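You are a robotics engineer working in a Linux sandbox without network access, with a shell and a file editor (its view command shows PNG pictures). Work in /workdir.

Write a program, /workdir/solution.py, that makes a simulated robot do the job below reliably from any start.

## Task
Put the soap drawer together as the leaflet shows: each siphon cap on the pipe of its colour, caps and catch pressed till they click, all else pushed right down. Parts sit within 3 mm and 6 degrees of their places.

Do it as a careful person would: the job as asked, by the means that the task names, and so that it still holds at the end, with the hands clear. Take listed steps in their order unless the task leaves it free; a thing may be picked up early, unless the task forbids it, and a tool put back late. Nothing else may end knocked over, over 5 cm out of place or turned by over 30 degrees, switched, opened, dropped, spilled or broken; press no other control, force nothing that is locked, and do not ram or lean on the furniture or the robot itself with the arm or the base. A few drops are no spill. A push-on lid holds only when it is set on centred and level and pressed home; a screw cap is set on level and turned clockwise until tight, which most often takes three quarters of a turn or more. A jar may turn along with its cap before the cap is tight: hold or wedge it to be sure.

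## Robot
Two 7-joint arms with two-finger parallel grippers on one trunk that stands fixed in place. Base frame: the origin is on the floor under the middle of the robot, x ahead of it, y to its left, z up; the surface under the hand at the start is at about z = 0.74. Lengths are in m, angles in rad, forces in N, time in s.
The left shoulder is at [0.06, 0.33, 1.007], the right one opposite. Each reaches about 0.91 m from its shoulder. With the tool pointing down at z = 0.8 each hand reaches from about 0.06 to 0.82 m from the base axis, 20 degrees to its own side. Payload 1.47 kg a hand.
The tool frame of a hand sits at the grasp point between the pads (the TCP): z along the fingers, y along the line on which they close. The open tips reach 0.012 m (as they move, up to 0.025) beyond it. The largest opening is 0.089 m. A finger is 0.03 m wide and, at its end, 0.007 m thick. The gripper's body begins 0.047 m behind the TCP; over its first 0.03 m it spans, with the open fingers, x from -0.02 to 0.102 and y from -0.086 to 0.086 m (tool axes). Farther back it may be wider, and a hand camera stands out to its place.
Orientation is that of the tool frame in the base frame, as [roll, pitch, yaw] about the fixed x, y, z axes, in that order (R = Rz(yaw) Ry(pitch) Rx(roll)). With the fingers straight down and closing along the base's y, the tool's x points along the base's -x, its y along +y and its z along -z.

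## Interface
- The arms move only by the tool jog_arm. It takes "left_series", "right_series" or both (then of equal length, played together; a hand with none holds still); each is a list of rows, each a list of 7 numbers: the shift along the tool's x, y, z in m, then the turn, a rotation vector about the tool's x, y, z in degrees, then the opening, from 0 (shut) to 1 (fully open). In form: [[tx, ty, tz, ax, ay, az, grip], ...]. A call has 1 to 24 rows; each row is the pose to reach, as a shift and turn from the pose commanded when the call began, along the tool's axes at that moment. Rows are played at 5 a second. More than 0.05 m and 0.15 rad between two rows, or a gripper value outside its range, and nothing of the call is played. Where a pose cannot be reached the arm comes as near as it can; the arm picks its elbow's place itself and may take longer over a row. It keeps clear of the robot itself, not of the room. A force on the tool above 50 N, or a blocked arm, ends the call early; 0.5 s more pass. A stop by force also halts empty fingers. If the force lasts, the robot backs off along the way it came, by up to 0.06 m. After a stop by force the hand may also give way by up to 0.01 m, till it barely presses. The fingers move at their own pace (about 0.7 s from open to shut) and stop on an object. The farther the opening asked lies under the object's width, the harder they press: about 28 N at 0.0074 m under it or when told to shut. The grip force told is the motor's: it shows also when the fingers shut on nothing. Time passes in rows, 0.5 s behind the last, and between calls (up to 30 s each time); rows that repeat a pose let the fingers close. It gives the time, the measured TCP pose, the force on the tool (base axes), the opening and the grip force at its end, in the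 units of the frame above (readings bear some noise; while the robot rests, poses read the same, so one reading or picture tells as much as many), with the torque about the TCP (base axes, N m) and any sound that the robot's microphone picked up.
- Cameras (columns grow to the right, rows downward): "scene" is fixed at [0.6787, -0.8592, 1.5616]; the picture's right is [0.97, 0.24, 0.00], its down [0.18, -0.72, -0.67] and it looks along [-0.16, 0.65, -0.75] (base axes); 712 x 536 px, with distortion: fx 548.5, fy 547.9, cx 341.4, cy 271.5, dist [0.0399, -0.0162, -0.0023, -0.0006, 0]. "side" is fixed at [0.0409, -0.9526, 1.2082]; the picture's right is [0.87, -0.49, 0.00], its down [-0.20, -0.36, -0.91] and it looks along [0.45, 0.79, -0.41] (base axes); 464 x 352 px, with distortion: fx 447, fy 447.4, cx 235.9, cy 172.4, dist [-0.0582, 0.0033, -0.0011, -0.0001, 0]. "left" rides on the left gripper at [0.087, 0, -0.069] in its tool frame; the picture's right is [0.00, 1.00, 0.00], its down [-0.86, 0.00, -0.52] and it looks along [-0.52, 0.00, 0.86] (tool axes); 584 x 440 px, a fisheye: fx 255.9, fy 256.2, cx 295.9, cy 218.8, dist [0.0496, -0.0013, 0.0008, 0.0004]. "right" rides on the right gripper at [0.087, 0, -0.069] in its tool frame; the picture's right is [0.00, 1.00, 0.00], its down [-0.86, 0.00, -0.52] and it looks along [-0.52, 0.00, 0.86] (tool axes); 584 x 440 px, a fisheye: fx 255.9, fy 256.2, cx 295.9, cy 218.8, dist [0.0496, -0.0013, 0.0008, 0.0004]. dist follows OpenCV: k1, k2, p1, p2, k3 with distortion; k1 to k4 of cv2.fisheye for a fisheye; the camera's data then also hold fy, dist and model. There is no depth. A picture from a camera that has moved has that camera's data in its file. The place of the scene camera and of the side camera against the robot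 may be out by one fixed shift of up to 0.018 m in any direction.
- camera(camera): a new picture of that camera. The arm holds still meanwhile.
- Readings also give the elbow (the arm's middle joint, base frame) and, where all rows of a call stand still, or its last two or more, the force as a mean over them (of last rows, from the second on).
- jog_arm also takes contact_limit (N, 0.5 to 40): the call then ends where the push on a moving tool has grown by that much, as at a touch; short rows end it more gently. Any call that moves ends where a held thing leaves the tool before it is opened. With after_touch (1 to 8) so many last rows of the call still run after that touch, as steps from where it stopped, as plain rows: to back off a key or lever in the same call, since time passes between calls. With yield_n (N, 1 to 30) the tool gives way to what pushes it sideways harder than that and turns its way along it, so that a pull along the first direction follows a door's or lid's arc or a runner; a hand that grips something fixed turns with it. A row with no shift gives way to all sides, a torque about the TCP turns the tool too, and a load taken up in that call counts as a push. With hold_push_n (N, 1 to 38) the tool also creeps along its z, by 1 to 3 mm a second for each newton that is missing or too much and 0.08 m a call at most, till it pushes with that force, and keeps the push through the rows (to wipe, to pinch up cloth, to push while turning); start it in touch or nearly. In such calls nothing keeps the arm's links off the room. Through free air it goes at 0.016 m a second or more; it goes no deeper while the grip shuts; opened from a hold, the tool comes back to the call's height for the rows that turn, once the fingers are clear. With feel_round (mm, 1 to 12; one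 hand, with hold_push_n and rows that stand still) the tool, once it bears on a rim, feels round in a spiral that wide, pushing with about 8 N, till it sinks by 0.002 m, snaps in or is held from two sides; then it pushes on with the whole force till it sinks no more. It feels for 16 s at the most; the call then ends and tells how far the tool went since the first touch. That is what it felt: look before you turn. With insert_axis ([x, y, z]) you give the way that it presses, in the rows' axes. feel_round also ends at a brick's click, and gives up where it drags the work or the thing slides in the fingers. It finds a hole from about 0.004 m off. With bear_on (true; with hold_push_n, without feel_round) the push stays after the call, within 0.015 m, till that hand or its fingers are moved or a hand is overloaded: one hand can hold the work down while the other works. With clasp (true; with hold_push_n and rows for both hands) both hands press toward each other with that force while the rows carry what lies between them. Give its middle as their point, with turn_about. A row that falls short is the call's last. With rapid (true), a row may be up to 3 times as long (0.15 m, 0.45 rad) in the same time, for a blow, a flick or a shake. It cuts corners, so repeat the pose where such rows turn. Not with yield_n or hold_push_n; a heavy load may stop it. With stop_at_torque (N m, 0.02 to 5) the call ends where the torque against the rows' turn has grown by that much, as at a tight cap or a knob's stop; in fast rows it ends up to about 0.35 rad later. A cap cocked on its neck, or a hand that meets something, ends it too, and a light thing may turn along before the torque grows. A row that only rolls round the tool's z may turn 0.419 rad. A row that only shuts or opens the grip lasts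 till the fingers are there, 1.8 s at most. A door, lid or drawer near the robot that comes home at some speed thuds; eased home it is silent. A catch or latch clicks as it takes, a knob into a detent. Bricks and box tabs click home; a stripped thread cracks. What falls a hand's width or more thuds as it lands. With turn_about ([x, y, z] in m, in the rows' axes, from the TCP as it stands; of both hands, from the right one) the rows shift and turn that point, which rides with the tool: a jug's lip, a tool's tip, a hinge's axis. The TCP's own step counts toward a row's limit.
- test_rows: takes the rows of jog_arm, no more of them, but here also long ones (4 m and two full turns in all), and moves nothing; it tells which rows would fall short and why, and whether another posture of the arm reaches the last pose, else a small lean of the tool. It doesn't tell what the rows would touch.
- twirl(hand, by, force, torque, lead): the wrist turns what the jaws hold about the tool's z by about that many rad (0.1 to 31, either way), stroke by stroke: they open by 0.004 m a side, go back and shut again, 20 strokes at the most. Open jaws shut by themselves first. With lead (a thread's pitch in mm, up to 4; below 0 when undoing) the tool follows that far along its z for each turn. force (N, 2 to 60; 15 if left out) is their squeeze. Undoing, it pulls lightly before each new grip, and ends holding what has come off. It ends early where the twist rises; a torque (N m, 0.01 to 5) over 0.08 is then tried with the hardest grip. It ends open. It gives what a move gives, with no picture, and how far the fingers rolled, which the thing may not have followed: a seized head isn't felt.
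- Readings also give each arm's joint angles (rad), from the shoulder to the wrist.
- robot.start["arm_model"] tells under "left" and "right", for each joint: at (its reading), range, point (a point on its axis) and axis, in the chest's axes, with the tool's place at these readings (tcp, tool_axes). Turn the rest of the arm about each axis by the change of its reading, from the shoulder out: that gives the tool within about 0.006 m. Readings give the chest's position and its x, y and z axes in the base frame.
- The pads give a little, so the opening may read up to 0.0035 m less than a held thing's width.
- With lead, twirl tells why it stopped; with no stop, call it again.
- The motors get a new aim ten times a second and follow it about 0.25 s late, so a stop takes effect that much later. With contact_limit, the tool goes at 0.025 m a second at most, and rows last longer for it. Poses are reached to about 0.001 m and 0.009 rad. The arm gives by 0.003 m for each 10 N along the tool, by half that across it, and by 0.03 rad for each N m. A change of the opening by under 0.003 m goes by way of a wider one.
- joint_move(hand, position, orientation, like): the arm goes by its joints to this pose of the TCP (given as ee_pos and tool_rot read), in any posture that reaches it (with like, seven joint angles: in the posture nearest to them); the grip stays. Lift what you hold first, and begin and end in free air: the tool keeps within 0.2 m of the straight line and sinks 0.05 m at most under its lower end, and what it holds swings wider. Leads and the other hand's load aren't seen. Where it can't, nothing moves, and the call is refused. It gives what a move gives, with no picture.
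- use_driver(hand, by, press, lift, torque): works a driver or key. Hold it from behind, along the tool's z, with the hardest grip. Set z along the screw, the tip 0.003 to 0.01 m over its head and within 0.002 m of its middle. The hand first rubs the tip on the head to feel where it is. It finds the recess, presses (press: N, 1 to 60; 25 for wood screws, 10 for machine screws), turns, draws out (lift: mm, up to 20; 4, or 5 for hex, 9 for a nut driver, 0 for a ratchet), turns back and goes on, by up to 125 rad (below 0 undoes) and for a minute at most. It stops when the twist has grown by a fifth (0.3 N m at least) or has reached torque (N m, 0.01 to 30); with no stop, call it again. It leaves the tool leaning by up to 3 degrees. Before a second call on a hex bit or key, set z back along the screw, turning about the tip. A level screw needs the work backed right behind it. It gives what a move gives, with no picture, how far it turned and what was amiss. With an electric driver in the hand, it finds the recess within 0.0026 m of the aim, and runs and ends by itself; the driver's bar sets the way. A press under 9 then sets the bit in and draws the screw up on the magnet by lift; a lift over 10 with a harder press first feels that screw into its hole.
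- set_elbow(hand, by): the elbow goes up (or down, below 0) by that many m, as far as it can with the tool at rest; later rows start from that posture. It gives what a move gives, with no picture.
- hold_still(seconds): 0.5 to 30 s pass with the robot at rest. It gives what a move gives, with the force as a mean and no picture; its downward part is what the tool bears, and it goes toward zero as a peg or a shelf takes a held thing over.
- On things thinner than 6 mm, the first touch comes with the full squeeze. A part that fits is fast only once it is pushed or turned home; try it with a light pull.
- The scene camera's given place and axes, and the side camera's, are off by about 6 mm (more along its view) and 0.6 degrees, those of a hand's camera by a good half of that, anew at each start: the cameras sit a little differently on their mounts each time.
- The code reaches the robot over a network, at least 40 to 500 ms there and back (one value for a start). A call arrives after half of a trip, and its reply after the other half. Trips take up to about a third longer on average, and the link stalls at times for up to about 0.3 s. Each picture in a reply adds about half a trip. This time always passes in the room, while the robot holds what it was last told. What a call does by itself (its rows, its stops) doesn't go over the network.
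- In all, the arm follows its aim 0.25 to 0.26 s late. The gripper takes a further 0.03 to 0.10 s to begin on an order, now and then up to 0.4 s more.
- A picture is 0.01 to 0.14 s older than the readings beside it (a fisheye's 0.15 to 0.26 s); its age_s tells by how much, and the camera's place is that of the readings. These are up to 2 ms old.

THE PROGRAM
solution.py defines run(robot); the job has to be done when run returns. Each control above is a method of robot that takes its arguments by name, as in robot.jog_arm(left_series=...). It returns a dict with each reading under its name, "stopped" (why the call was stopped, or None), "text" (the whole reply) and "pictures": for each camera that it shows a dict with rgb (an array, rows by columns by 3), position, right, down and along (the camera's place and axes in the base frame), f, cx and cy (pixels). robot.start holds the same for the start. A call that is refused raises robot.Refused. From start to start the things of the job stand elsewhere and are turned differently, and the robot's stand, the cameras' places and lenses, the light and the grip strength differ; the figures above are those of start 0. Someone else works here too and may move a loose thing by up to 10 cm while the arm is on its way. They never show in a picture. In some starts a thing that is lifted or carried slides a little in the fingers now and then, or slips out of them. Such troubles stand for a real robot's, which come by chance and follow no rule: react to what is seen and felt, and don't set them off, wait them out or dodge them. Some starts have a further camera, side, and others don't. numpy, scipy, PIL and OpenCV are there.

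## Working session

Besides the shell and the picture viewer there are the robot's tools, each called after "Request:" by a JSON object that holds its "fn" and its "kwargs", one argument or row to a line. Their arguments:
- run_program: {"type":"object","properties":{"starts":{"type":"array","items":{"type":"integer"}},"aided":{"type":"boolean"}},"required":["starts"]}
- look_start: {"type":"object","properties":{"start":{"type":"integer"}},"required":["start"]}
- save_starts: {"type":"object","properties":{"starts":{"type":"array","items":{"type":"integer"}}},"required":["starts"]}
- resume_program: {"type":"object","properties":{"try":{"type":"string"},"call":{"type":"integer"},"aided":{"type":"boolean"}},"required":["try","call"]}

Start 0 reads:
time: 0.0
left_ee_pos: [0.5066, 0.0818, 1.0596]
left_tool_rot: [3.142, 0.0, -3.142]
left_force: [0.1, -0.4, -0.4]
left_moment: [-0.06, 0.05, 0.01]
left_opening: 0.089
left_grip_force: 0.0
left_joint angles: [0.115, 0.119, 0.421, 1.646, -0.049, 1.388, -2.599]
left_elbow: [0.1374, 0.2954, 1.2923]
right_ee_pos: [0.3697, -0.2784, 1.0743]
right_tool_rot: [-3.142, 0.0, -3.142]
right_force: [0.1, 0.1, 0.2]
right_moment: [0.0, 0.0, -0.05]
right_opening: 0.089
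right_grip_force: 0.0
right_joint angles: [1.248, -0.833, -0.693, 2.211, -0.492, 1.627, -2.431]
right_elbow: [0.0323, -0.5198, 1.2339]
chest position: [-0.0, -0.0, 1.0071]
chest axes: [[1.0, -0.0004, 0.0], [0.0004, 1.0, 0.0], [0.0, 0.0, 1.0]]
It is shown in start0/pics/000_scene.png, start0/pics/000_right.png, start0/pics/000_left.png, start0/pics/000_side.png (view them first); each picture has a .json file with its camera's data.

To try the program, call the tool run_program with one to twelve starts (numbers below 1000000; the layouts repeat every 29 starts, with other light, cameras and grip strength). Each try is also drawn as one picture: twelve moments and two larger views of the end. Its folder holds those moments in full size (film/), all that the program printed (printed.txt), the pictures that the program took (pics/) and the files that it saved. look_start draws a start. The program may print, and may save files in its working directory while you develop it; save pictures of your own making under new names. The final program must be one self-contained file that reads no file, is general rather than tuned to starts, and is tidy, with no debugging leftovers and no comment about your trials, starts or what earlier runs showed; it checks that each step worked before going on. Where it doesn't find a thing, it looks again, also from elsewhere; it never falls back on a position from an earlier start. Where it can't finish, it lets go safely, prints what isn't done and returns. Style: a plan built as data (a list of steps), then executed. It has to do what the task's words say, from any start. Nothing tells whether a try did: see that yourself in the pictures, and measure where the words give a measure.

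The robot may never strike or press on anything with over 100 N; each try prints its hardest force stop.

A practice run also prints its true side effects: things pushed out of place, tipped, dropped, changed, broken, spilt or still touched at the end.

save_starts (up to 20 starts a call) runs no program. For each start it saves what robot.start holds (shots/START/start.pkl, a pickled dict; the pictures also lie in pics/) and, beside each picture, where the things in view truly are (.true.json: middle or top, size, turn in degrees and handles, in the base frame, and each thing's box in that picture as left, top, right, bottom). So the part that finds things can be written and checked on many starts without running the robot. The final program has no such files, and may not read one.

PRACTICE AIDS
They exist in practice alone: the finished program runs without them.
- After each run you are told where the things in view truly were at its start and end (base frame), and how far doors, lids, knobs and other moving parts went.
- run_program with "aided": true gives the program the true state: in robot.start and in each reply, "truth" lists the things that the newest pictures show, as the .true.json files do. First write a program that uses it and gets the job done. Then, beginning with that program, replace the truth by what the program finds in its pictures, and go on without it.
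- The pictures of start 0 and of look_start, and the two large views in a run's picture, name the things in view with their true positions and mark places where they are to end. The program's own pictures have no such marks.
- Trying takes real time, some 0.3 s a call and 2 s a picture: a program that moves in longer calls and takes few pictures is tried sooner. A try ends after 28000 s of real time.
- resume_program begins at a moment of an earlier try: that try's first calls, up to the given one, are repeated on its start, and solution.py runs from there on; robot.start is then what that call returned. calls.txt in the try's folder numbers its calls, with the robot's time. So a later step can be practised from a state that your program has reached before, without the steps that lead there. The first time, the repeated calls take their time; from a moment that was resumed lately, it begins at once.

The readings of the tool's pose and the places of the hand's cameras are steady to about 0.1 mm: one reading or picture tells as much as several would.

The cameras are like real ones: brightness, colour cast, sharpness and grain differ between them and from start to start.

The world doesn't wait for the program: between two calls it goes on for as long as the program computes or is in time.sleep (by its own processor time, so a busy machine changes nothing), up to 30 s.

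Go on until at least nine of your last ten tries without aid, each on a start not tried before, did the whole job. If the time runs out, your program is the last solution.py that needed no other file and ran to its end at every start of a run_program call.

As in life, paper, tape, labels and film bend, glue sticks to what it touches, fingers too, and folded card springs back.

```bash
cd /workdir; ls -laR . | head -50; nproc; free -g; python3 -c "import cv2, numpy, scipy; print(cv2.__version__, numpy.__version__, scipy.__version__)"; pip list 2>/dev/null
```

```text
.:
total 16
drwxr-xr-x  4 agent agent 4096 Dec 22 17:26 .
drwxr-xr-x 22 root  root  4096 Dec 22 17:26 ..
drwxr-xr-x  2 agent agent 4096 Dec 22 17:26 pics
drwxr-xr-x  3 agent agent 4096 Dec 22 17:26 start0

./pics:
total 8
drwxr-xr-x 2 agent agent 4096 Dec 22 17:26 .
drwxr-xr-x 4 agent agent 4096 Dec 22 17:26 ..

./start0:
total 12
drwxr-xr-x 3 agent agent 4096 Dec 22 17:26 .
drwxr-xr-x 4 agent agent 4096 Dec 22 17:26 ..
drwxr-xr-x 2 agent agent 4096 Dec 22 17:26 pics

./start0/pics:
total 1520
drwxr-xr-x 2 agent agent   4096 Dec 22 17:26 .
drwxr-xr-x 3 agent agent   4096 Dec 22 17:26 ..
-rw-r--r-- 1 agent agent    269 Jan  1  1970 000_left.json
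-rw-r--r-- 1 agent agent 358674 Jan  1  1970 000_left.png
-rw-r--r-- 1 agent agent    270 Jan  1  1970 000_right.json
-rw-r--r-- 1 agent agent 355873 Jan  1  1970 000_right.png
-rw-r--r-- 1 agent agent    278 Jan  1  1970 000_scene.json
-rw-r--r-- 1 agent agent 549112 Jan  1  1970 000_scene.png
-rw-r--r-- 1 agent agent    278 Jan  1  1970 000_side.json
-rw-r--r-- 1 agent agent 262018 Jan  1  1970 000_side.png
2
               total        used        free      shared  buff/cache   available
Mem:               3           0           3           0           0           3
Swap:              0           0           0
4.12.0 2.3.5 1.16.1
```

View /workdir/start0/pics/000_scene.png

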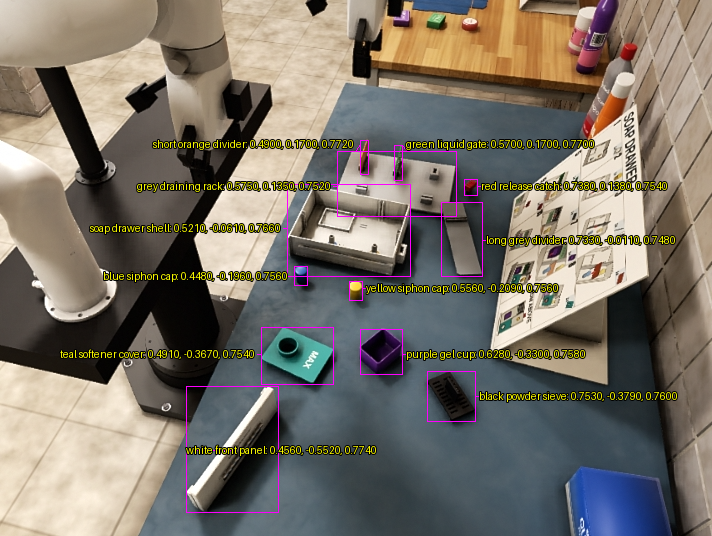

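View /workdir/start0/pics/000_right.png

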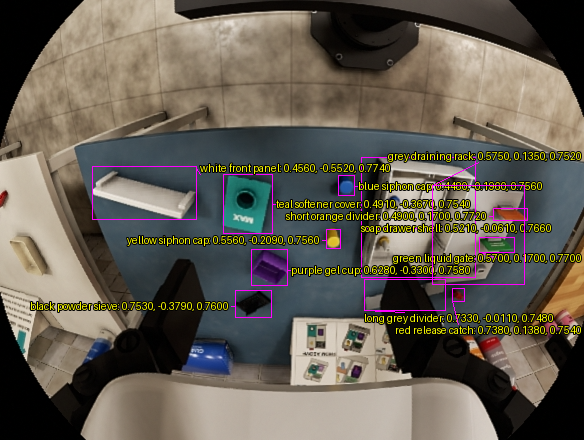

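View /workdir/start0/pics/000_left.png

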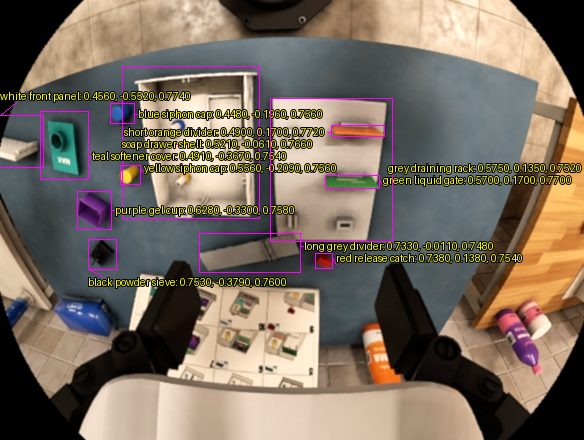

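View /workdir/start0/pics/000_side.png

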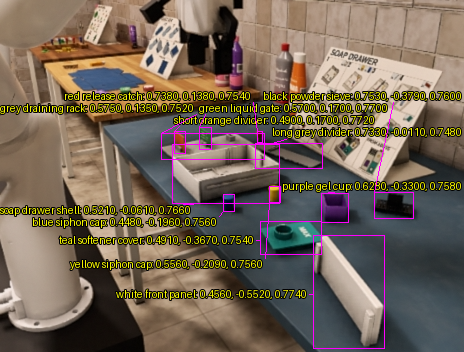

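Request:
{"fn": "save_starts", "kwargs": {
  "starts": [0,1,2,3,4,5,6,7,8,9,10,11,12,13,14,15,16,17,18,19]
}}

```text
shots/0: start.pkl, pics/000_scene.true.json, pics/000_right.true.json, pics/000_left.true.json, pics/000_side.true.json
shots/1: start.pkl, pics/000_scene.true.json, pics/000_right.true.json, pics/000_left.true.json, pics/000_side.true.json
shots/2: start.pkl, pics/000_scene.true.json, pics/000_right.true.json, pics/000_left.true.json, pics/000_side.true.json
shots/3: start.pkl, pics/000_scene.true.json, pics/000_right.true.json, pics/000_left.true.json, pics/000_side.true.json
shots/4: start.pkl, pics/000_scene.true.json, pics/000_right.true.json, pics/000_left.true.json, pics/000_side.true.json
shots/5: start.pkl, pics/000_scene.true.json, pics/000_right.true.json, pics/000_left.true.json, pics/000_side.true.json
shots/6: start.pkl, pics/000_scene.true.json, pics/000_right.true.json, pics/000_left.true.json, pics/000_side.true.json
shots/7: start.pkl, pics/000_scene.true.json, pics/000_right.true.json, pics/000_left.true.json, pics/000_side.true.json
shots/8: start.pkl, pics/000_scene.true.json, pics/000_right.true.json, pics/000_left.true.json, pics/000_side.true.json
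shots/9: start.pkl, pics/000_scene.true.json, pics/000_right.true.json, pics/000_left.true.json, pics/000_side.true.json
shots/10: start.pkl, pics/000_scene.true.json, pics/000_right.true.json, pics/000_left.true.json, pics/000_side.true.json
shots/11: start.pkl, pics/000_scene.true.json, pics/000_right.true.json, pics/000_left.true.json, pics/000_side.true.json
shots/12: start.pkl, pics/000_scene.true.json, pics/000_right.true.json, pics/000_left.true.json, pics/000_side.true.json
shots/13: start.pkl, pics/000_scene.true.json, pics/000_right.true.json, pics/000_left.true.json, pics/000_side.true.json
shots/14: start.pkl, pics/000_scene.true.json, pics/000_right.true.json, pics/000_left.true.json, pics/000_side.true.json
shots/15: start.pkl, pics/000_scene.true.json, pics/000_right.true.json, pics/000_left.true.json, pics/000_side.true.json
shots/16: start.pkl, pics/000_scene.true.json, pics/000_right.true.json, pics/000_left.true.json, pics/000_side.true.json
shots/17: start.pkl, pics/000_scene.true.json, pics/000_right.true.json, pics/000_left.true.json, pics/000_side.true.json
shots/18: start.pkl, pics/000_scene.true.json, pics/000_right.true.json, pics/000_left.true.json, pics/000_side.true.json
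shots/19: start.pkl, pics/000_scene.true.json, pics/000_right.true.json, pics/000_left.true.json, pics/000_side.true.json
```

```bash
cd /workdir; cat start0/pics/*.json; ls -R shots | head -40; which gcc g++ cc; python3 --version; python3 -c "
import pkgutil; print(sorted(m.name for m in pkgutil.iter_modules() if not m.name.startswith('_')))"
```

```text
{"position": [0.4198, 0.0818, 1.1294], "right": [-0.0, 1.0, 0.0008], "down": [0.8559, -0.0005, 0.5171], "along": [0.5171, 0.0007, -0.8559], "f": 255.9, "cx": 295.9, "cy": 218.8, "fy": 256.2, "dist": [0.0496, -0.0013, 0.0008, 0.0004], "model": "fisheye", "age_s": 0.236}{"position": [0.2836, -0.2783, 1.143], "right": [0.0003, 1.0, 0.001], "down": [0.8559, -0.0007, 0.5173], "along": [0.5173, 0.0006, -0.8559], "f": 255.9, "cx": 295.9, "cy": 218.8, "fy": 256.2, "dist": [0.0496, -0.0013, 0.0008, 0.0004], "model": "fisheye", "age_s": 0.201}{"position": [0.6787, -0.8592, 1.5616], "right": [0.9699, 0.2436, 0.0], "down": [0.1816, -0.7233, -0.6662], "along": [-0.1623, 0.6461, -0.7458], "f": 548.5, "cx": 341.4, "cy": 271.5, "fy": 547.9, "dist": [0.0399, -0.0162, -0.0023, -0.0006, 0], "model": "radial", "age_s": 0.071}{"position": [0.0409, -0.9526, 1.2082], "right": [0.8703, -0.4926, 0.0], "down": [-0.2018, -0.3565, -0.9122], "along": [0.4494, 0.7939, -0.4097], "f": 447.0, "cx": 235.9, "cy": 172.4, "fy": 447.4, "dist": [-0.0582, 0.0033, -0.0011, -0.0001, 0], "model": "radial", "age_s": 0.12}shots:
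0
1
10
11
12
13
14
15
16
17
18
19
2
3
4
5
6
7
8
9

shots/0:
pics
start.pkl

shots/0/pics:
000_left.json
000_left.png
000_left.true.json
000_right.json
000_right.png
000_right.true.json
000_scene.json
000_scene.png
000_scene.true.json
000_side.json
000_side.png
000_side.true.json

Python 3.13.15
['OpenGL', 'PIL', 'abc', 'absl', 'antigravity', 'argparse', 'array', 'ast', 'asyncio', 'base64', 'bdb', 'binascii', 'bisect', 'bz2', 'cProfile', 'calendar', 'cmath', 'cmd', 'code', 'codecs', 'codeop', 'collections', 'colorsys', 'compileall', 'concurrent', 'configparser', 'contextlib', 'contextvars', 'copy', 'copyreg', 'csv', 'ctypes', 'curses', 'cv2', 'dataclasses', 'datetime', 'dbm', 'decimal', 'difflib', 'dis', 'doctest', 'email', 'encodings', 'ensurepip', 'enum', 'etils', 'fcntl', 'filecmp', 'fileinput', 'fnmatch', 'fractions', 'fsspec', 'ftplib', 'functools', 'genericpath', 'getopt', 'getpass', 'gettext', 'glfw', 'glob', 'graphlib', 'grp', 'gzip', 'hashlib', 'heapq', 'hmac', 'html', 'http', 'idlelib', 'imaplib', 'importlib', 'importlib_resources', 'inspect', 'io', 'ipaddress', 'json', 'keyword', 'linecache', 'locale', 'logging', 'lzma', 'mailbox', 'math', 'mimetypes', 'mmap', 'modulefinder', 'mujoco', 'multiprocessing', 'netrc', 'ntpath', 'nturl2path', 'numbers', 'numpy', 'opcode', 'operator', 'optparse', 'os', 'pathlib', 'pdb', 'pickle', 'pickletools', 'pkgutil', 'platform', 'plistlib', 'poplib', 'posixpath', 'pprint', 'profile', 'pstats', 'pty', 'py_compile', 'pyclbr', 'pydoc', 'pydoc_data', 'pyexpat', 'queue', 'quopri', 'random', 're', 'readline', 'reprlib', 'resource', 'rlcompleter', 'robot_link', 'runpy', 'sched', 'scipy', 'secrets', 'select', 'selectors', 'shelve', 'shlex', 'shutil', 'signal', 'site', 'smtplib', 'socket', 'socketserver', 'sqlite3', 'sre_compile', 'sre_constants',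 'sre_parse', 'ssl', 'stat', 'statistics', 'string', 'stringprep', 'struct', 'subprocess', 'symtable', 'sysconfig', 'syslog', 'tabnanny', 'tarfile', 'tempfile', 'termios', 'test', 'textwrap', 'this', 'threading', 'timeit', 'tkinter', 'token', 'tokenize', 'tomllib', 'trace', 'traceback', 'tracemalloc', 'tty', 'turtle', 'turtledemo', 'types', 'typing', 'typing_extensions', 'unicodedata', 'unittest', 'urllib', 'uuid', 'venv', 'warnings', 'wave', 'weakref', 'webbrowser', 'wsgiref', 'xml', 'xmlrpc', 'xxlimited', 'xxlimited_35', 'xxsubtype', 'zipapp', 'zipfile', 'zipimport', 'zipp', 'zlib', 'zoneinfo']which: no gcc in (/usr/local/sbin:/usr/local/bin:/usr/sbin:/usr/bin:/sbin:/bin)
which: no g++ in (/usr/local/sbin:/usr/local/bin:/usr/sbin:/usr/bin:/sbin:/bin)
which: no cc in (/usr/local/sbin:/usr/local/bin:/usr/sbin:/usr/bin:/sbin:/bin)
```

```bash
cd /workdir; cat shots/0/pics/000_scene.true.json; echo; python3 -c "
import pickle
s=pickle.load(open('shots/0/start.pkl','rb'))
for k,v in s.items():
    if k=='pictures':
        for c,p in v.items(): print(c,{a:(b if a!='rgb' else b.shape) for a,b in p.items()})
    else: print(k,repr(v))
"
```

```text
{"time_s": 0.0, "things": [{"name": "soap drawer shell", "centre": [0.521, -0.061, 0.766], "size": [0.168, 0.226, 0.052], "yaw": -93.0, "tilt": 0, "foot_top_z": [0.74, 0.792], "box": [287, 184, 410, 276]}, {"name": "long grey divider", "centre": [0.733, -0.011, 0.748], "size": [0.015, 0.202, 0.048], "yaw": 106.0, "tilt": 90, "foot_top_z": [0.737, 0.758], "box": [441, 202, 482, 276]}, {"name": "short orange divider", "centre": [0.49, 0.17, 0.772], "size": [0.068, 0.003, 0.048], "yaw": -90.0, "tilt": 0, "foot_top_z": [0.748, 0.796], "box": [360, 140, 368, 174]}, {"name": "green liquid gate", "centre": [0.57, 0.17, 0.77], "size": [0.078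, 0.003, 0.044], "yaw": -90.0, "tilt": 0, "foot_top_z": [0.748, 0.792], "box": [394, 145, 402, 180]}, {"name": "purple gel cup", "centre": [0.628, -0.33, 0.758], "size": [0.046, 0.06, 0.036], "yaw": -33.0, "tilt": 0, "foot_top_z": [0.74, 0.776], "box": [360, 329, 402, 374]}, {"name": "black powder sieve", "centre": [0.753, -0.379, 0.76], "size": [0.076, 0.043, 0.04], "yaw": 128.0, "tilt": 0, "foot_top_z": [0.74, 0.78], "box": [427, 371, 475, 421]}, {"name": "teal softener cover", "centre": [0.491, -0.367, 0.754], "size": [0.074, 0.102, 0.029], "yaw": -104.0, "tilt": 0, "foot_top_z": [0.74, 0.769], "box": [261, 327, 333, 384]}, {"name": "white front panel", "centre": [0.456, -0.552, 0.774], "size": [0.182, 0.024, 0.068], "yaw": 74.0, "tilt": 0, "foot_top_z": [0.74, 0.808], "box": [186, 386, 278, 512]}, {"name": "blue siphon cap", "centre": [0.448, -0.196, 0.756], "size": [0.024, 0.024, 0.032], "yaw": 66.0, "tilt": 0, "foot_top_z": [0.74, 0.772], "box": [294, 266, 307, 285]}, {"name": "yellow siphon cap", "centre": [0.556, -0.209, 0.756], "size": [0.024, 0.024, 0.032], "yaw": 147.0, "tilt": 0, "foot_top_z": [0.74, 0.772], "box": [349, 281, 362, 300]}, {"name": "red release catch", "centre": [0.738, 0.138, 0.754], "size": [0.028, 0.015, 0.028], "yaw": 62.0, "tilt": 0, "foot_top_z": [0.74, 0.768], "box": [464, 179, 477, 195]}, {"name": "grey draining rack", "centre": [0.575, 0.135, 0.752], "size": [0.17, 0.25, 0.024], "yaw": -90.0, "tilt": 0, "foot_top_z": [0.74, 0.764], "box": [337, 151, 456, 216]}]}
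stopped None
text 'time: 0.0\nleft_ee_pos: [0.5066, 0.0818, 1.0596]\nleft_tool_rot: [3.142, 0.0, -3.142]\nleft_force: [0.1, -0.4, -0.4]\nleft_moment: [-0.06, 0.05, 0.01]\nleft_opening: 0.089\nleft_grip_force: 0.0\nleft_joint angles: [0.115, 0.119, 0.421, 1.646, -0.049, 1.388, -2.599]\nleft_elbow: [0.1374, 0.2954, 1.2923]\nright_ee_pos: [0.3697, -0.2784, 1.0743]\nright_tool_rot: [-3.142, 0.0, -3.142]\nright_force: [0.1, 0.1, 0.2]\nright_moment: [0.0, 0.0, -0.05]\nright_opening: 0.089\nright_grip_force: 0.0\nright_joint angles: [1.248, -0.833, -0.693, 2.211, -0.492, 1.627, -2.431]\nright_elbow: [0.0323, -0.5198, 1.2339]\nchest position: [-0.0, -0.0, 1.0071]\nchest axes: [[1.0, -0.0004, 0.0], [0.0004, 1.0, 0.0], [0.0, 0.0, 1.0]]'
time 0.0
left_ee_pos [0.5066, 0.0818, 1.0596]
left_tool_rot [3.142, 0.0, -3.142]
left_force [0.1, -0.4, -0.4]
left_moment [-0.06, 0.05, 0.01]
left_opening 0.089
left_grip_force 0.0
left_joint angles [0.115, 0.119, 0.421, 1.646, -0.049, 1.388, -2.599]
left_elbow [0.1374, 0.2954, 1.2923]
right_ee_pos [0.3697, -0.2784, 1.0743]
right_tool_rot [-3.142, 0.0, -3.142]
right_force [0.1, 0.1, 0.2]
right_moment [0.0, 0.0, -0.05]
right_opening 0.089
right_grip_force 0.0
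right_joint angles [1.248, -0.833, -0.693, 2.211, -0.492, 1.627, -2.431]
right_elbow [0.0323, -0.5198, 1.2339]
chest position [-0.0, -0.0, 1.0071]
chest axes [[1.0, -0.0004, 0.0], [0.0004, 1.0, 0.0], [0.0, 0.0, 1.0]]
scene {'position': array([ 0.6787, -0.8592,  1.5616]), 'right': array([0.9699, 0.2436, 0.    ]), 'down': array([ 0.1816, -0.7233, -0.6662]), 'along': array([-0.1623,  0.6461, -0.7458]), 'f': 548.5, 'cx': 341.4, 'cy': 271.5, 'fy': 547.9, 'dist': array([ 0.0399, -0.0162, -0.0023, -0.0006,  0.    ]), 'model': 'radial', 'age_s': 0.071, 'rgb': (536, 712, 3)}
right {'position': array([ 0.2836, -0.2783,  1.143 ]), 'right': array([3.e-04, 1.e+00, 1.e-03]), 'down': array([ 8.559e-01, -7.000e-04,  5.173e-01]), 'along': array([ 5.173e-01,  6.000e-04, -8.559e-01]), 'f': 255.9, 'cx': 295.9, 'cy': 218.8, 'fy': 256.2, 'dist': array([ 0.0496, -0.0013,  0.0008,  0.0004]), 'model': 'fisheye', 'age_s': 0.201, 'rgb': (440, 584, 3)}
left {'position': array([0.4198, 0.0818, 1.1294]), 'right': array([-0.e+00,  1.e+00,  8.e-04]), 'down': array([ 8.559e-01, -5.000e-04,  5.171e-01]), 'along': array([ 5.171e-01,  7.000e-04, -8.559e-01]), 'f': 255.9, 'cx': 295.9, 'cy': 218.8, 'fy': 256.2, 'dist': array([ 0.0496, -0.0013,  0.0008,  0.0004]), 'model': 'fisheye', 'age_s': 0.236, 'rgb': (440, 584, 3)}
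side {'position': array([ 0.0409, -0.9526,  1.2082]), 'right': array([ 0.8703, -0.4926,  0.    ]), 'down': array([-0.2018, -0.3565, -0.9122]), 'along': array([ 0.4494,  0.7939, -0.4097]), 'f': 447.0, 'cx': 235.9, 'cy': 172.4, 'fy': 447.4, 'dist': array([-0.0582,  0.0033, -0.0011, -0.0001,  0.    ]), 'model': 'radial', 'age_s': 0.12, 'rgb': (352, 464, 3)}
arm_model {'left': {'at': [0.11589, 0.11816, 0.42028, 1.64567, -0.04887, 1.38806, -2.59932], 'range': [[-3.05433, 3.05433], [-2.02458, 2.05949], [-3.05433, 3.05433], [-0.05236, 3.15905], [-3.05433, 3.05433], [-1.65806, 3.10669], [-3.05433, 3.05433]], 'point': [[0.06, 0.33, 0.0], [0.06, 0.33, 0.0], [0.0943, 0.326, 0.291], [0.1391, 0.2992, 0.2853], [0.4416, 0.1213, 0.2992], [0.4416, 0.1213, 0.2992], [0.5067, 0.0821, 0.2022]], 'axis': [[0.0, 0.0, -1.0], [0.1157, 0.9933, 0.0], [-0.1172, 0.0136, -0.993], [0.508, 0.86, -0.0481], [-0.8422, 0.5077, 0.1817], [0.5163, 0.8564, 0.0], [0.0, 0.0, 1.0]], 'slides': [False, False, False, False, False, False, False], 'tcp': [0.5067, 0.0821, 0.0524], 'tool_axes': [[-1.0, 0.0002, 0.0], [0.0002, 1.0, 0.0], [0.0, 0.0, -1.0]]}, 'right': {'at': [1.24843, -0.83287, -0.69237, 2.21063, -0.49271, 1.62595, -2.43124], 'range': [[-3.05433, 3.05433], [-2.02458, 2.05949], [-3.05433, 3.05433], [-0.05236, 3.15905], [-3.05433, 3.05433], [-1.65806, 3.10669], [-3.05433, 3.05433]], 'point': [[0.06, -0.33, 0.0], [0.06, -0.33, 0.0], [-0.0087, -0.5356, 0.1971], [0.0317, -0.5205, 0.227], [0.3121, -0.3278, 0.3141], [0.3121, -0.3278, 0.3141], [0.3698, -0.2783, 0.2171]], 'axis': [[0.0, 0.0, 1.0], [-0.9485, 0.3168, 0.0], [-0.2344, -0.7018, 0.6727], [-0.594, 0.6512, 0.4723], [0.7573, 0.6508, 0.0552], [-0.6518, 0.7584, 0.0], [0.0001, 0.0001, -1.0]], 'slides': [False, False, False, False, False, False, False], 'tcp': [0.3698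, -0.2783, 0.0673], 'tool_axes': [[-1.0, 0.0004, -0.0001], [0.0004, 1.0, 0.0001], [0.0001, 0.0001, -1.0]]}}
```

Request:
{"fn": "save_starts", "kwargs": {
  "starts": [20,21,22,23,24,25,26,27,28]
}}

```text
shots/20: start.pkl, pics/000_scene.true.json, pics/000_right.true.json, pics/000_left.true.json, pics/000_side.true.json
shots/21: start.pkl, pics/000_scene.true.json, pics/000_right.true.json, pics/000_left.true.json, pics/000_side.true.json
shots/22: start.pkl, pics/000_scene.true.json, pics/000_right.true.json, pics/000_left.true.json, pics/000_side.true.json
shots/23: start.pkl, pics/000_scene.true.json, pics/000_right.true.json, pics/000_left.true.json, pics/000_side.true.json
shots/24: start.pkl, pics/000_scene.true.json, pics/000_right.true.json, pics/000_left.true.json, pics/000_side.true.json
shots/25: start.pkl, pics/000_scene.true.json, pics/000_right.true.json, pics/000_left.true.json, pics/000_side.true.json
shots/26: start.pkl, pics/000_scene.true.json, pics/000_right.true.json, pics/000_left.true.json, pics/000_side.true.json
shots/27: start.pkl, pics/000_scene.true.json, pics/000_right.true.json, pics/000_left.true.json, pics/000_side.true.json
shots/28: start.pkl, pics/000_scene.true.json, pics/000_right.true.json, pics/000_left.true.json, pics/000_side.true.json
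```

```bash
cd /workdir; mkdir -p v; cat > t1.py <<'E'
import pickle, json, glob, numpy as np, cv2
T={}
for s in range(29):
    d={}
    for f in glob.glob(f'shots/{s}/pics/*.true.json'):
        for t in json.load(open(f))['things']: d[t['name']]=t
    T[s]=d
    st=pickle.load(open(f'shots/{s}/start.pkl','rb'))
    print('START',s,list(st['pictures']),st['left_ee_pos'],st['right_ee_pos'],st['chest position'])
    for n,t in sorted(d.items()):
        if s<8: print('   ',n,t['centre'],t['size'],t['yaw'],t['tilt'],t['foot_top_z'])
ims=[]
for s in range(29):
    st=pickle.load(open(f'shots/{s}/start.pkl','rb'))
    im=st['pictures']['scene']['rgb'][:,:,::-1].copy()
    im=cv2.resize(im,(640,480))
    cv2.putText(im,str(s),(10,30),0,1,(0,255,0),2)
    ims.append(im)
while len(ims)%6: ims.append(ims[0]*0)
for k in range(len(ims)//6):
    cv2.imwrite(f'v/sc{k}.png',np.vstack([np.hstack(ims[6*k:6*k+3]),np.hstack(ims[6*k+3:6*k+6])]))
E
python3 t1.py
```

```text
START 0 ['scene', 'right', 'left', 'side'] [0.5066, 0.0818, 1.0596] [0.3697, -0.2784, 1.0743] [-0.0, -0.0, 1.0071]
    black powder sieve [0.753, -0.379, 0.76] [0.076, 0.043, 0.04] 128.0 0 [0.74, 0.78]
    blue siphon cap [0.448, -0.196, 0.756] [0.024, 0.024, 0.032] 66.0 0 [0.74, 0.772]
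    green liquid gate [0.57, 0.17, 0.77] [0.078, 0.003, 0.044] -90.0 0 [0.748, 0.792]
    grey draining rack [0.575, 0.135, 0.752] [0.17, 0.25, 0.024] -90.0 0 [0.74, 0.764]
    long grey divider [0.733, -0.011, 0.748] [0.015, 0.202, 0.048] 106.0 90 [0.737, 0.758]
    purple gel cup [0.628, -0.33, 0.758] [0.046, 0.06, 0.036] -33.0 0 [0.74, 0.776]
    red release catch [0.738, 0.138, 0.754] [0.028, 0.015, 0.028] 62.0 0 [0.74, 0.768]
    short orange divider [0.49, 0.17, 0.772] [0.068, 0.003, 0.048] -90.0 0 [0.748, 0.796]
    soap drawer shell [0.521, -0.061, 0.766] [0.168, 0.226, 0.052] -93.0 0 [0.74, 0.792]
    teal softener cover [0.491, -0.367, 0.754] [0.074, 0.102, 0.029] -104.0 0 [0.74, 0.769]
    white front panel [0.456, -0.552, 0.774] [0.182, 0.024, 0.068] 74.0 0 [0.74, 0.808]
    yellow siphon cap [0.556, -0.209, 0.756] [0.024, 0.024, 0.032] 147.0 0 [0.74, 0.772]
START 1 ['scene', 'right', 'left', 'side'] [0.4896, 0.2129, 1.0007] [0.3626, -0.1482, 1.0905] [-0.0002, -0.0, 1.007]
    black powder sieve [0.514, -0.24, 0.76] [0.076, 0.043, 0.04] -168.0 0 [0.74, 0.78]
    blue siphon cap [0.413, -0.108, 0.756] [0.024, 0.024, 0.032] 41.0 0 [0.74, 0.772]
    green liquid gate [0.464, 0.33, 0.77] [0.078, 0.003, 0.044] -83.0 0 [0.748, 0.792]
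    grey draining rack [0.473, 0.296, 0.752] [0.17, 0.25, 0.024] -83.0 0 [0.74, 0.764]
    long grey divider [0.617, 0.317, 0.752] [0.015, 0.202, 0.048] -175.0 79 [0.74, 0.764]
    purple gel cup [0.638, -0.173, 0.758] [0.046, 0.06, 0.036] -57.0 0 [0.74, 0.776]
    red release catch [0.679, 0.067, 0.754] [0.028, 0.015, 0.028] 145.0 0 [0.74, 0.768]
    short orange divider [0.385, 0.32, 0.772] [0.068, 0.003, 0.048] -83.0 0 [0.748, 0.796]
    soap drawer leaflet [0.867, 0.061, 0.873] [0.42, 0.193, 0.265] -89.0 0 [0.74, 1.005]
    soap drawer shell [0.515, 0.066, 0.766] [0.168, 0.226, 0.052] -99.0 0 [0.74, 0.792]
    teal softener cover [0.69, -0.353, 0.754] [0.074, 0.102, 0.029] -99.0 0 [0.74, 0.769]
    white front panel [0.398, -0.232, 0.774] [0.182, 0.024, 0.068] -99.0 0 [0.74, 0.808]
    yellow siphon cap [0.537, -0.104, 0.756] [0.024, 0.024, 0.032] -133.0 0 [0.74, 0.772]
START 2 ['scene', 'right', 'left', 'side'] [0.3554, 0.6006, 1.0355] [0.3605, -0.153, 1.0895] [-0.0, -0.0002, 1.0071]
    black powder sieve [0.764, -0.139, 0.76] [0.076, 0.043, 0.04] -137.0 0 [0.74, 0.78]
    blue siphon cap [0.59, -0.137, 0.756] [0.024, 0.024, 0.032] -2.0 0 [0.74, 0.772]
    green liquid gate [0.645, 0.287, 0.77] [0.078, 0.003, 0.044] -94.0 0 [0.748, 0.792]
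    long grey divider [0.871, 0.325, 0.747] [0.015, 0.202, 0.048] 91.0 90 [0.74, 0.755]
    purple gel cup [0.515, -0.132, 0.758] [0.046, 0.06, 0.036] 129.0 0 [0.74, 0.776]
    red release catch [0.719, 0.245, 0.762] [0.028, 0.015, 0.028] 54.0 0 [0.748, 0.776]
    short orange divider [0.565, 0.292, 0.772] [0.068, 0.003, 0.048] -94.0 0 [0.748, 0.796]
    soap drawer shell [0.659, 0.026, 0.766] [0.168, 0.226, 0.052] 98.0 0 [0.74, 0.792]
    teal softener cover [0.658, -0.361, 0.754] [0.074, 0.102, 0.029] -100.0 0 [0.74, 0.769]
    white front panel [0.576, -0.227, 0.774] [0.182, 0.024, 0.068] 178.0 0 [0.74, 0.808]
    yellow siphon cap [0.681, -0.154, 0.756] [0.024, 0.024, 0.032] 0.0 0 [0.74, 0.772]
START 3 ['scene', 'right', 'left', 'side'] [0.4444, 0.1292, 1.0395] [0.4248, -0.1843, 1.0524] [-0.0001, 0.0, 1.0069]
    black powder sieve [0.841, -0.12, 0.76] [0.076, 0.043, 0.04] -76.0 0 [0.74, 0.78]
    blue siphon cap [0.52, -0.181, 0.756] [0.024, 0.024, 0.032] -60.0 0 [0.74, 0.772]
    green liquid gate [0.681, 0.242, 0.77] [0.078, 0.003, 0.044] -77.0 0 [0.748, 0.792]
    grey draining rack [0.694, 0.209, 0.752] [0.17, 0.25, 0.024] -77.0 0 [0.74, 0.764]
    long grey divider [0.6, 0.131, 0.758] [0.015, 0.202, 0.048] 12.0 90 [0.734, 0.782]
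    purple gel cup [0.513, -0.022, 0.758] [0.046, 0.06, 0.036] 79.0 0 [0.74, 0.776]
    red release catch [0.83, 0.01, 0.754] [0.028, 0.015, 0.028] -26.0 0 [0.74, 0.768]
    short orange divider [0.603, 0.224, 0.772] [0.068, 0.003, 0.048] -77.0 0 [0.748, 0.796]
    soap drawer shell [0.683, -0.05, 0.766] [0.168, 0.226, 0.052] -90.0 0 [0.74, 0.792]
    teal softener cover [0.664, -0.399, 0.754] [0.074, 0.102, 0.029] 73.0 0 [0.74, 0.769]
    white front panel [0.576, -0.274, 0.774] [0.182, 0.024, 0.068] -6.0 0 [0.74, 0.808]
    yellow siphon cap [0.738, -0.245, 0.756] [0.024, 0.024, 0.032] -44.0 0 [0.74, 0.772]
START 4 ['scene', 'right', 'left', 'side'] [0.4257, 0.1813, 1.0244] [0.4199, -0.1949, 1.0819] [-0.0001, 0.0001, 1.0072]
    black powder sieve [0.601, -0.233, 0.76] [0.076, 0.043, 0.04] 54.0 0 [0.74, 0.78]
    blue siphon cap [0.452, -0.054, 0.756] [0.024, 0.024, 0.032] -177.0 0 [0.74, 0.772]
    green liquid gate [0.567, 0.252, 0.77] [0.078, 0.003, 0.044] -91.0 0 [0.748, 0.792]
    grey draining rack [0.571, 0.217, 0.752] [0.17, 0.25, 0.024] -91.0 0 [0.74, 0.764]
    long grey divider [0.423, 0.196, 0.75] [0.015, 0.202, 0.048] -175.0 101 [0.734, 0.766]
    purple gel cup [0.72, -0.208, 0.758] [0.046, 0.06, 0.036] 83.0 0 [0.74, 0.776]
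    red release catch [0.615, 0.23, 0.762] [0.028, 0.015, 0.028] -48.0 0 [0.748, 0.776]
    short orange divider [0.487, 0.254, 0.772] [0.068, 0.003, 0.048] -91.0 0 [0.748, 0.796]
    soap drawer shell [0.599, -0.065, 0.766] [0.168, 0.226, 0.052] -95.0 0 [0.74, 0.792]
    teal softener cover [0.555, -0.401, 0.754] [0.074, 0.102, 0.029] 162.0 0 [0.74, 0.769]
    white front panel [0.437, -0.416, 0.774] [0.182, 0.024, 0.068] 104.0 0 [0.74, 0.808]
    yellow siphon cap [0.485, -0.278, 0.756] [0.024, 0.024, 0.032] 133.0 0 [0.74, 0.772]
START 5 ['scene', 'right', 'left', 'side'] [0.431, 0.1691, 1.0369] [0.522, -0.318, 1.0016] [0.0, -0.0001, 1.0069]
    black powder sieve [0.643, -0.235, 0.76] [0.076, 0.043, 0.04] -168.0 0 [0.74, 0.78]
    blue siphon cap [0.392, -0.134, 0.756] [0.024, 0.024, 0.032] 66.0 0 [0.74, 0.772]
    green liquid gate [0.471, 0.27, 0.77] [0.078, 0.003, 0.044] -69.0 0 [0.748, 0.792]
    grey draining rack [0.489, 0.24, 0.752] [0.17, 0.25, 0.024] -69.0 0 [0.74, 0.764]
    long grey divider [0.687, 0.14, 0.747] [0.015, 0.202, 0.048] -82.0 90 [0.74, 0.755]
    purple gel cup [0.822, -0.264, 0.758] [0.046, 0.06, 0.036] 86.0 0 [0.74, 0.776]
    red release catch [0.71, 0.314, 0.754] [0.028, 0.015, 0.028] 3.0 0 [0.74, 0.768]
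    short orange divider [0.397, 0.242, 0.772] [0.068, 0.003, 0.048] -69.0 0 [0.748, 0.796]
    soap drawer shell [0.525, -0.007, 0.766] [0.168, 0.226, 0.052] -93.0 0 [0.74, 0.792]
    teal softener cover [0.449, -0.323, 0.754] [0.074, 0.102, 0.029] 111.0 0 [0.74, 0.769]
    white front panel [0.581, -0.161, 0.774] [0.182, 0.024, 0.068] 7.0 0 [0.74, 0.808]
    yellow siphon cap [0.554, -0.227, 0.756] [0.024, 0.024, 0.032] -13.0 0 [0.74, 0.772]
START 6 ['scene', 'right', 'left', 'side'] [0.4351, 0.1576, 0.9907] [0.4199, -0.195, 1.0596] [0.0, 0.0, 1.0069]
    black powder sieve [0.64, -0.246, 0.76] [0.076, 0.043, 0.04] -36.0 0 [0.74, 0.78]
    blue siphon cap [0.488, -0.079, 0.756] [0.024, 0.024, 0.032] 7.0 0 [0.74, 0.772]
    green liquid gate [0.479, 0.325, 0.77] [0.078, 0.003, 0.044] -101.0 0 [0.748, 0.792]
    grey draining rack [0.477, 0.289, 0.752] [0.17, 0.25, 0.024] -101.0 0 [0.74, 0.764]
    long grey divider [0.684, 0.295, 0.747] [0.015, 0.202, 0.048] 83.0 90 [0.74, 0.755]
    purple gel cup [0.521, -0.187, 0.758] [0.046, 0.06, 0.036] -11.0 0 [0.74, 0.776]
    red release catch [0.528, 0.238, 0.762] [0.028, 0.015, 0.028] -168.0 0 [0.748, 0.776]
    short orange divider [0.4, 0.34, 0.772] [0.068, 0.003, 0.048] -101.0 0 [0.748, 0.796]
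    soap drawer leaflet [0.848, 0.122, 0.873] [0.42, 0.193, 0.265] -89.0 0 [0.74, 1.005]
    soap drawer shell [0.54, 0.046, 0.766] [0.168, 0.226, 0.052] -89.0 0 [0.74, 0.792]
    teal softener cover [0.484, -0.296, 0.754] [0.074, 0.102, 0.029] 0.0 0 [0.74, 0.769]
    white front panel [0.329, -0.054, 0.774] [0.182, 0.024, 0.068] -93.0 0 [0.74, 0.808]
    yellow siphon cap [0.381, -0.074, 0.756] [0.024, 0.024, 0.032] 166.0 0 [0.74, 0.772]
START 7 ['scene', 'right', 'left', 'side'] [0.3781, 0.1016, 1.0688] [0.5578, -0.2727, 0.9963] [-0.0, 0.0, 1.0071]
    black powder sieve [0.739, -0.072, 0.76] [0.076, 0.043, 0.04] -77.0 0 [0.74, 0.78]
    blue siphon cap [0.406, -0.135, 0.756] [0.024, 0.024, 0.032] -172.0 0 [0.74, 0.772]
    green liquid gate [0.567, 0.261, 0.77] [0.078, 0.003, 0.044] -68.0 0 [0.748, 0.792]
    grey draining rack [0.59, 0.216, 0.752] [0.17, 0.25, 0.024] -68.0 0 [0.74, 0.764]
    long grey divider [0.645, 0.214, 0.754] [0.015, 0.202, 0.048] -155.0 90 [0.742, 0.765]
    purple gel cup [0.719, -0.313, 0.758] [0.046, 0.06, 0.036] -74.0 0 [0.74, 0.776]
    red release catch [0.702, 0.13, 0.754] [0.028, 0.015, 0.028] -72.0 90 [0.74, 0.768]
    short orange divider [0.498, 0.218, 0.772] [0.068, 0.003, 0.048] -68.0 0 [0.748, 0.796]
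    soap drawer shell [0.579, -0.066, 0.766] [0.168, 0.226, 0.052] -90.0 0 [0.74, 0.792]
    teal softener cover [0.545, -0.35, 0.754] [0.074, 0.102, 0.029] 99.0 0 [0.74, 0.769]
    white front panel [0.41, -0.39, 0.774] [0.182, 0.024, 0.068] -101.0 0 [0.74, 0.808]
    yellow siphon cap [0.547, -0.221, 0.756] [0.024, 0.024, 0.032] -88.0 0 [0.74, 0.772]
START 8 ['scene', 'right', 'left', 'side'] [0.4334, 0.1625, 1.0277] [0.4428, -0.281, 0.9877] [-0.0, 0.0001, 1.007]
START 9 ['scene', 'right', 'left', 'side'] [0.3394, 0.6168, 1.0046] [0.4429, -0.1333, 0.9865] [-0.0001, -0.0001, 1.0069]
START 10 ['scene', 'right', 'left', 'side'] [0.4478, 0.1174, 1.0278] [0.4202, -0.1942, 1.0622] [-0.0002, 0.0001, 1.0071]
START 11 ['scene', 'right', 'left', 'side'] [0.3844, 0.0745, 1.0799] [0.4447, -0.2324, 1.0122] [0.0, 0.0, 1.007]
START 12 ['scene', 'right', 'left', 'side'] [0.388, 0.0518, 1.049] [0.3599, -0.2907, 1.0948] [0.0, 0.0002, 1.007]
START 13 ['scene', 'right', 'left', 'side'] [0.3824, 0.0846, 1.0683] [0.3901, -0.2495, 1.0949] [-0.0, -0.0001, 1.007]
START 14 ['scene', 'right', 'left', 'side'] [0.4377, 0.1504, 1.0069] [0.3983, -0.2353, 1.0891] [-0.0, -0.0001, 1.0069]
START 15 ['scene', 'right', 'left', 'side'] [0.4254, 0.1824, 1.0521] [0.5808, -0.2994, 0.9914] [-0.0, 0.0001, 1.0068]
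START 16 ['scene', 'right', 'left', 'side'] [0.4261, 0.1809, 1.0373] [0.4478, -0.1165, 1.0542] [-0.0002, 0.0, 1.0069]
START 17 ['scene', 'right', 'left', 'side'] [0.3976, 0.2371, 1.0808] [0.4394, -0.1455, 0.9918] [0.0, -0.0001, 1.0071]
START 18 ['scene', 'right', 'left', 'side'] [0.4412, 0.1402, 1.0321] [0.4085, -0.2175, 1.0461] [-0.0001, 0.0001, 1.007]
START 19 ['scene', 'right', 'left', 'side'] [0.3696, 0.1291, 1.0777] [0.3963, -0.2386, 1.0519] [0.0, -0.0002, 1.007]
START 20 ['scene', 'right', 'left', 'side'] [0.4119, 0.2109, 1.0333] [0.4773, -0.6336, 1.009] [-0.0, 0.0001, 1.007]
START 21 ['scene', 'right', 'left', 'side'] [0.3646, 0.1429, 1.0891] [0.4351, -0.1585, 1.0652] [0.0, 0.0001, 1.0069]
START 22 ['scene', 'right', 'left', 'side'] [0.3756, 0.1112, 1.0953] [0.4344, -0.293, 1.0475] [0.0001, 0.0, 1.0069]
START 23 ['scene', 'right', 'left', 'side'] [0.4774, 0.3158, 1.0195] [0.3741, -0.1159, 1.0763] [0.0, 0.0, 1.007]
START 24 ['scene', 'right', 'left', 'side'] [0.4079, 0.2189, 1.0954] [0.3728, -0.1199, 1.084] [-0.0001, 0.0001, 1.007]
START 25 ['scene', 'right', 'left', 'side'] [0.4861, 0.6216, 1.0101] [0.41, -0.2147, 1.0246] [-0.0, 0.0001, 1.007]
START 26 ['scene', 'right', 'left', 'side'] [0.45, 0.1083, 1.0007] [0.4447, -0.3415, 1.0536] [-0.0, -0.0001, 1.007]
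START 27 ['scene', 'right', 'left', 'side'] [0.4169, 0.3339, 1.0552] [0.3872, -0.0572, 1.0552] [-0.0002, 0.0002, 1.007]
START 28 ['scene', 'right', 'left', 'side'] [0.4105, 0.2137, 1.0681] [0.425, -0.1832, 1.0838] [0.0001, -0.0, 1.007]
```

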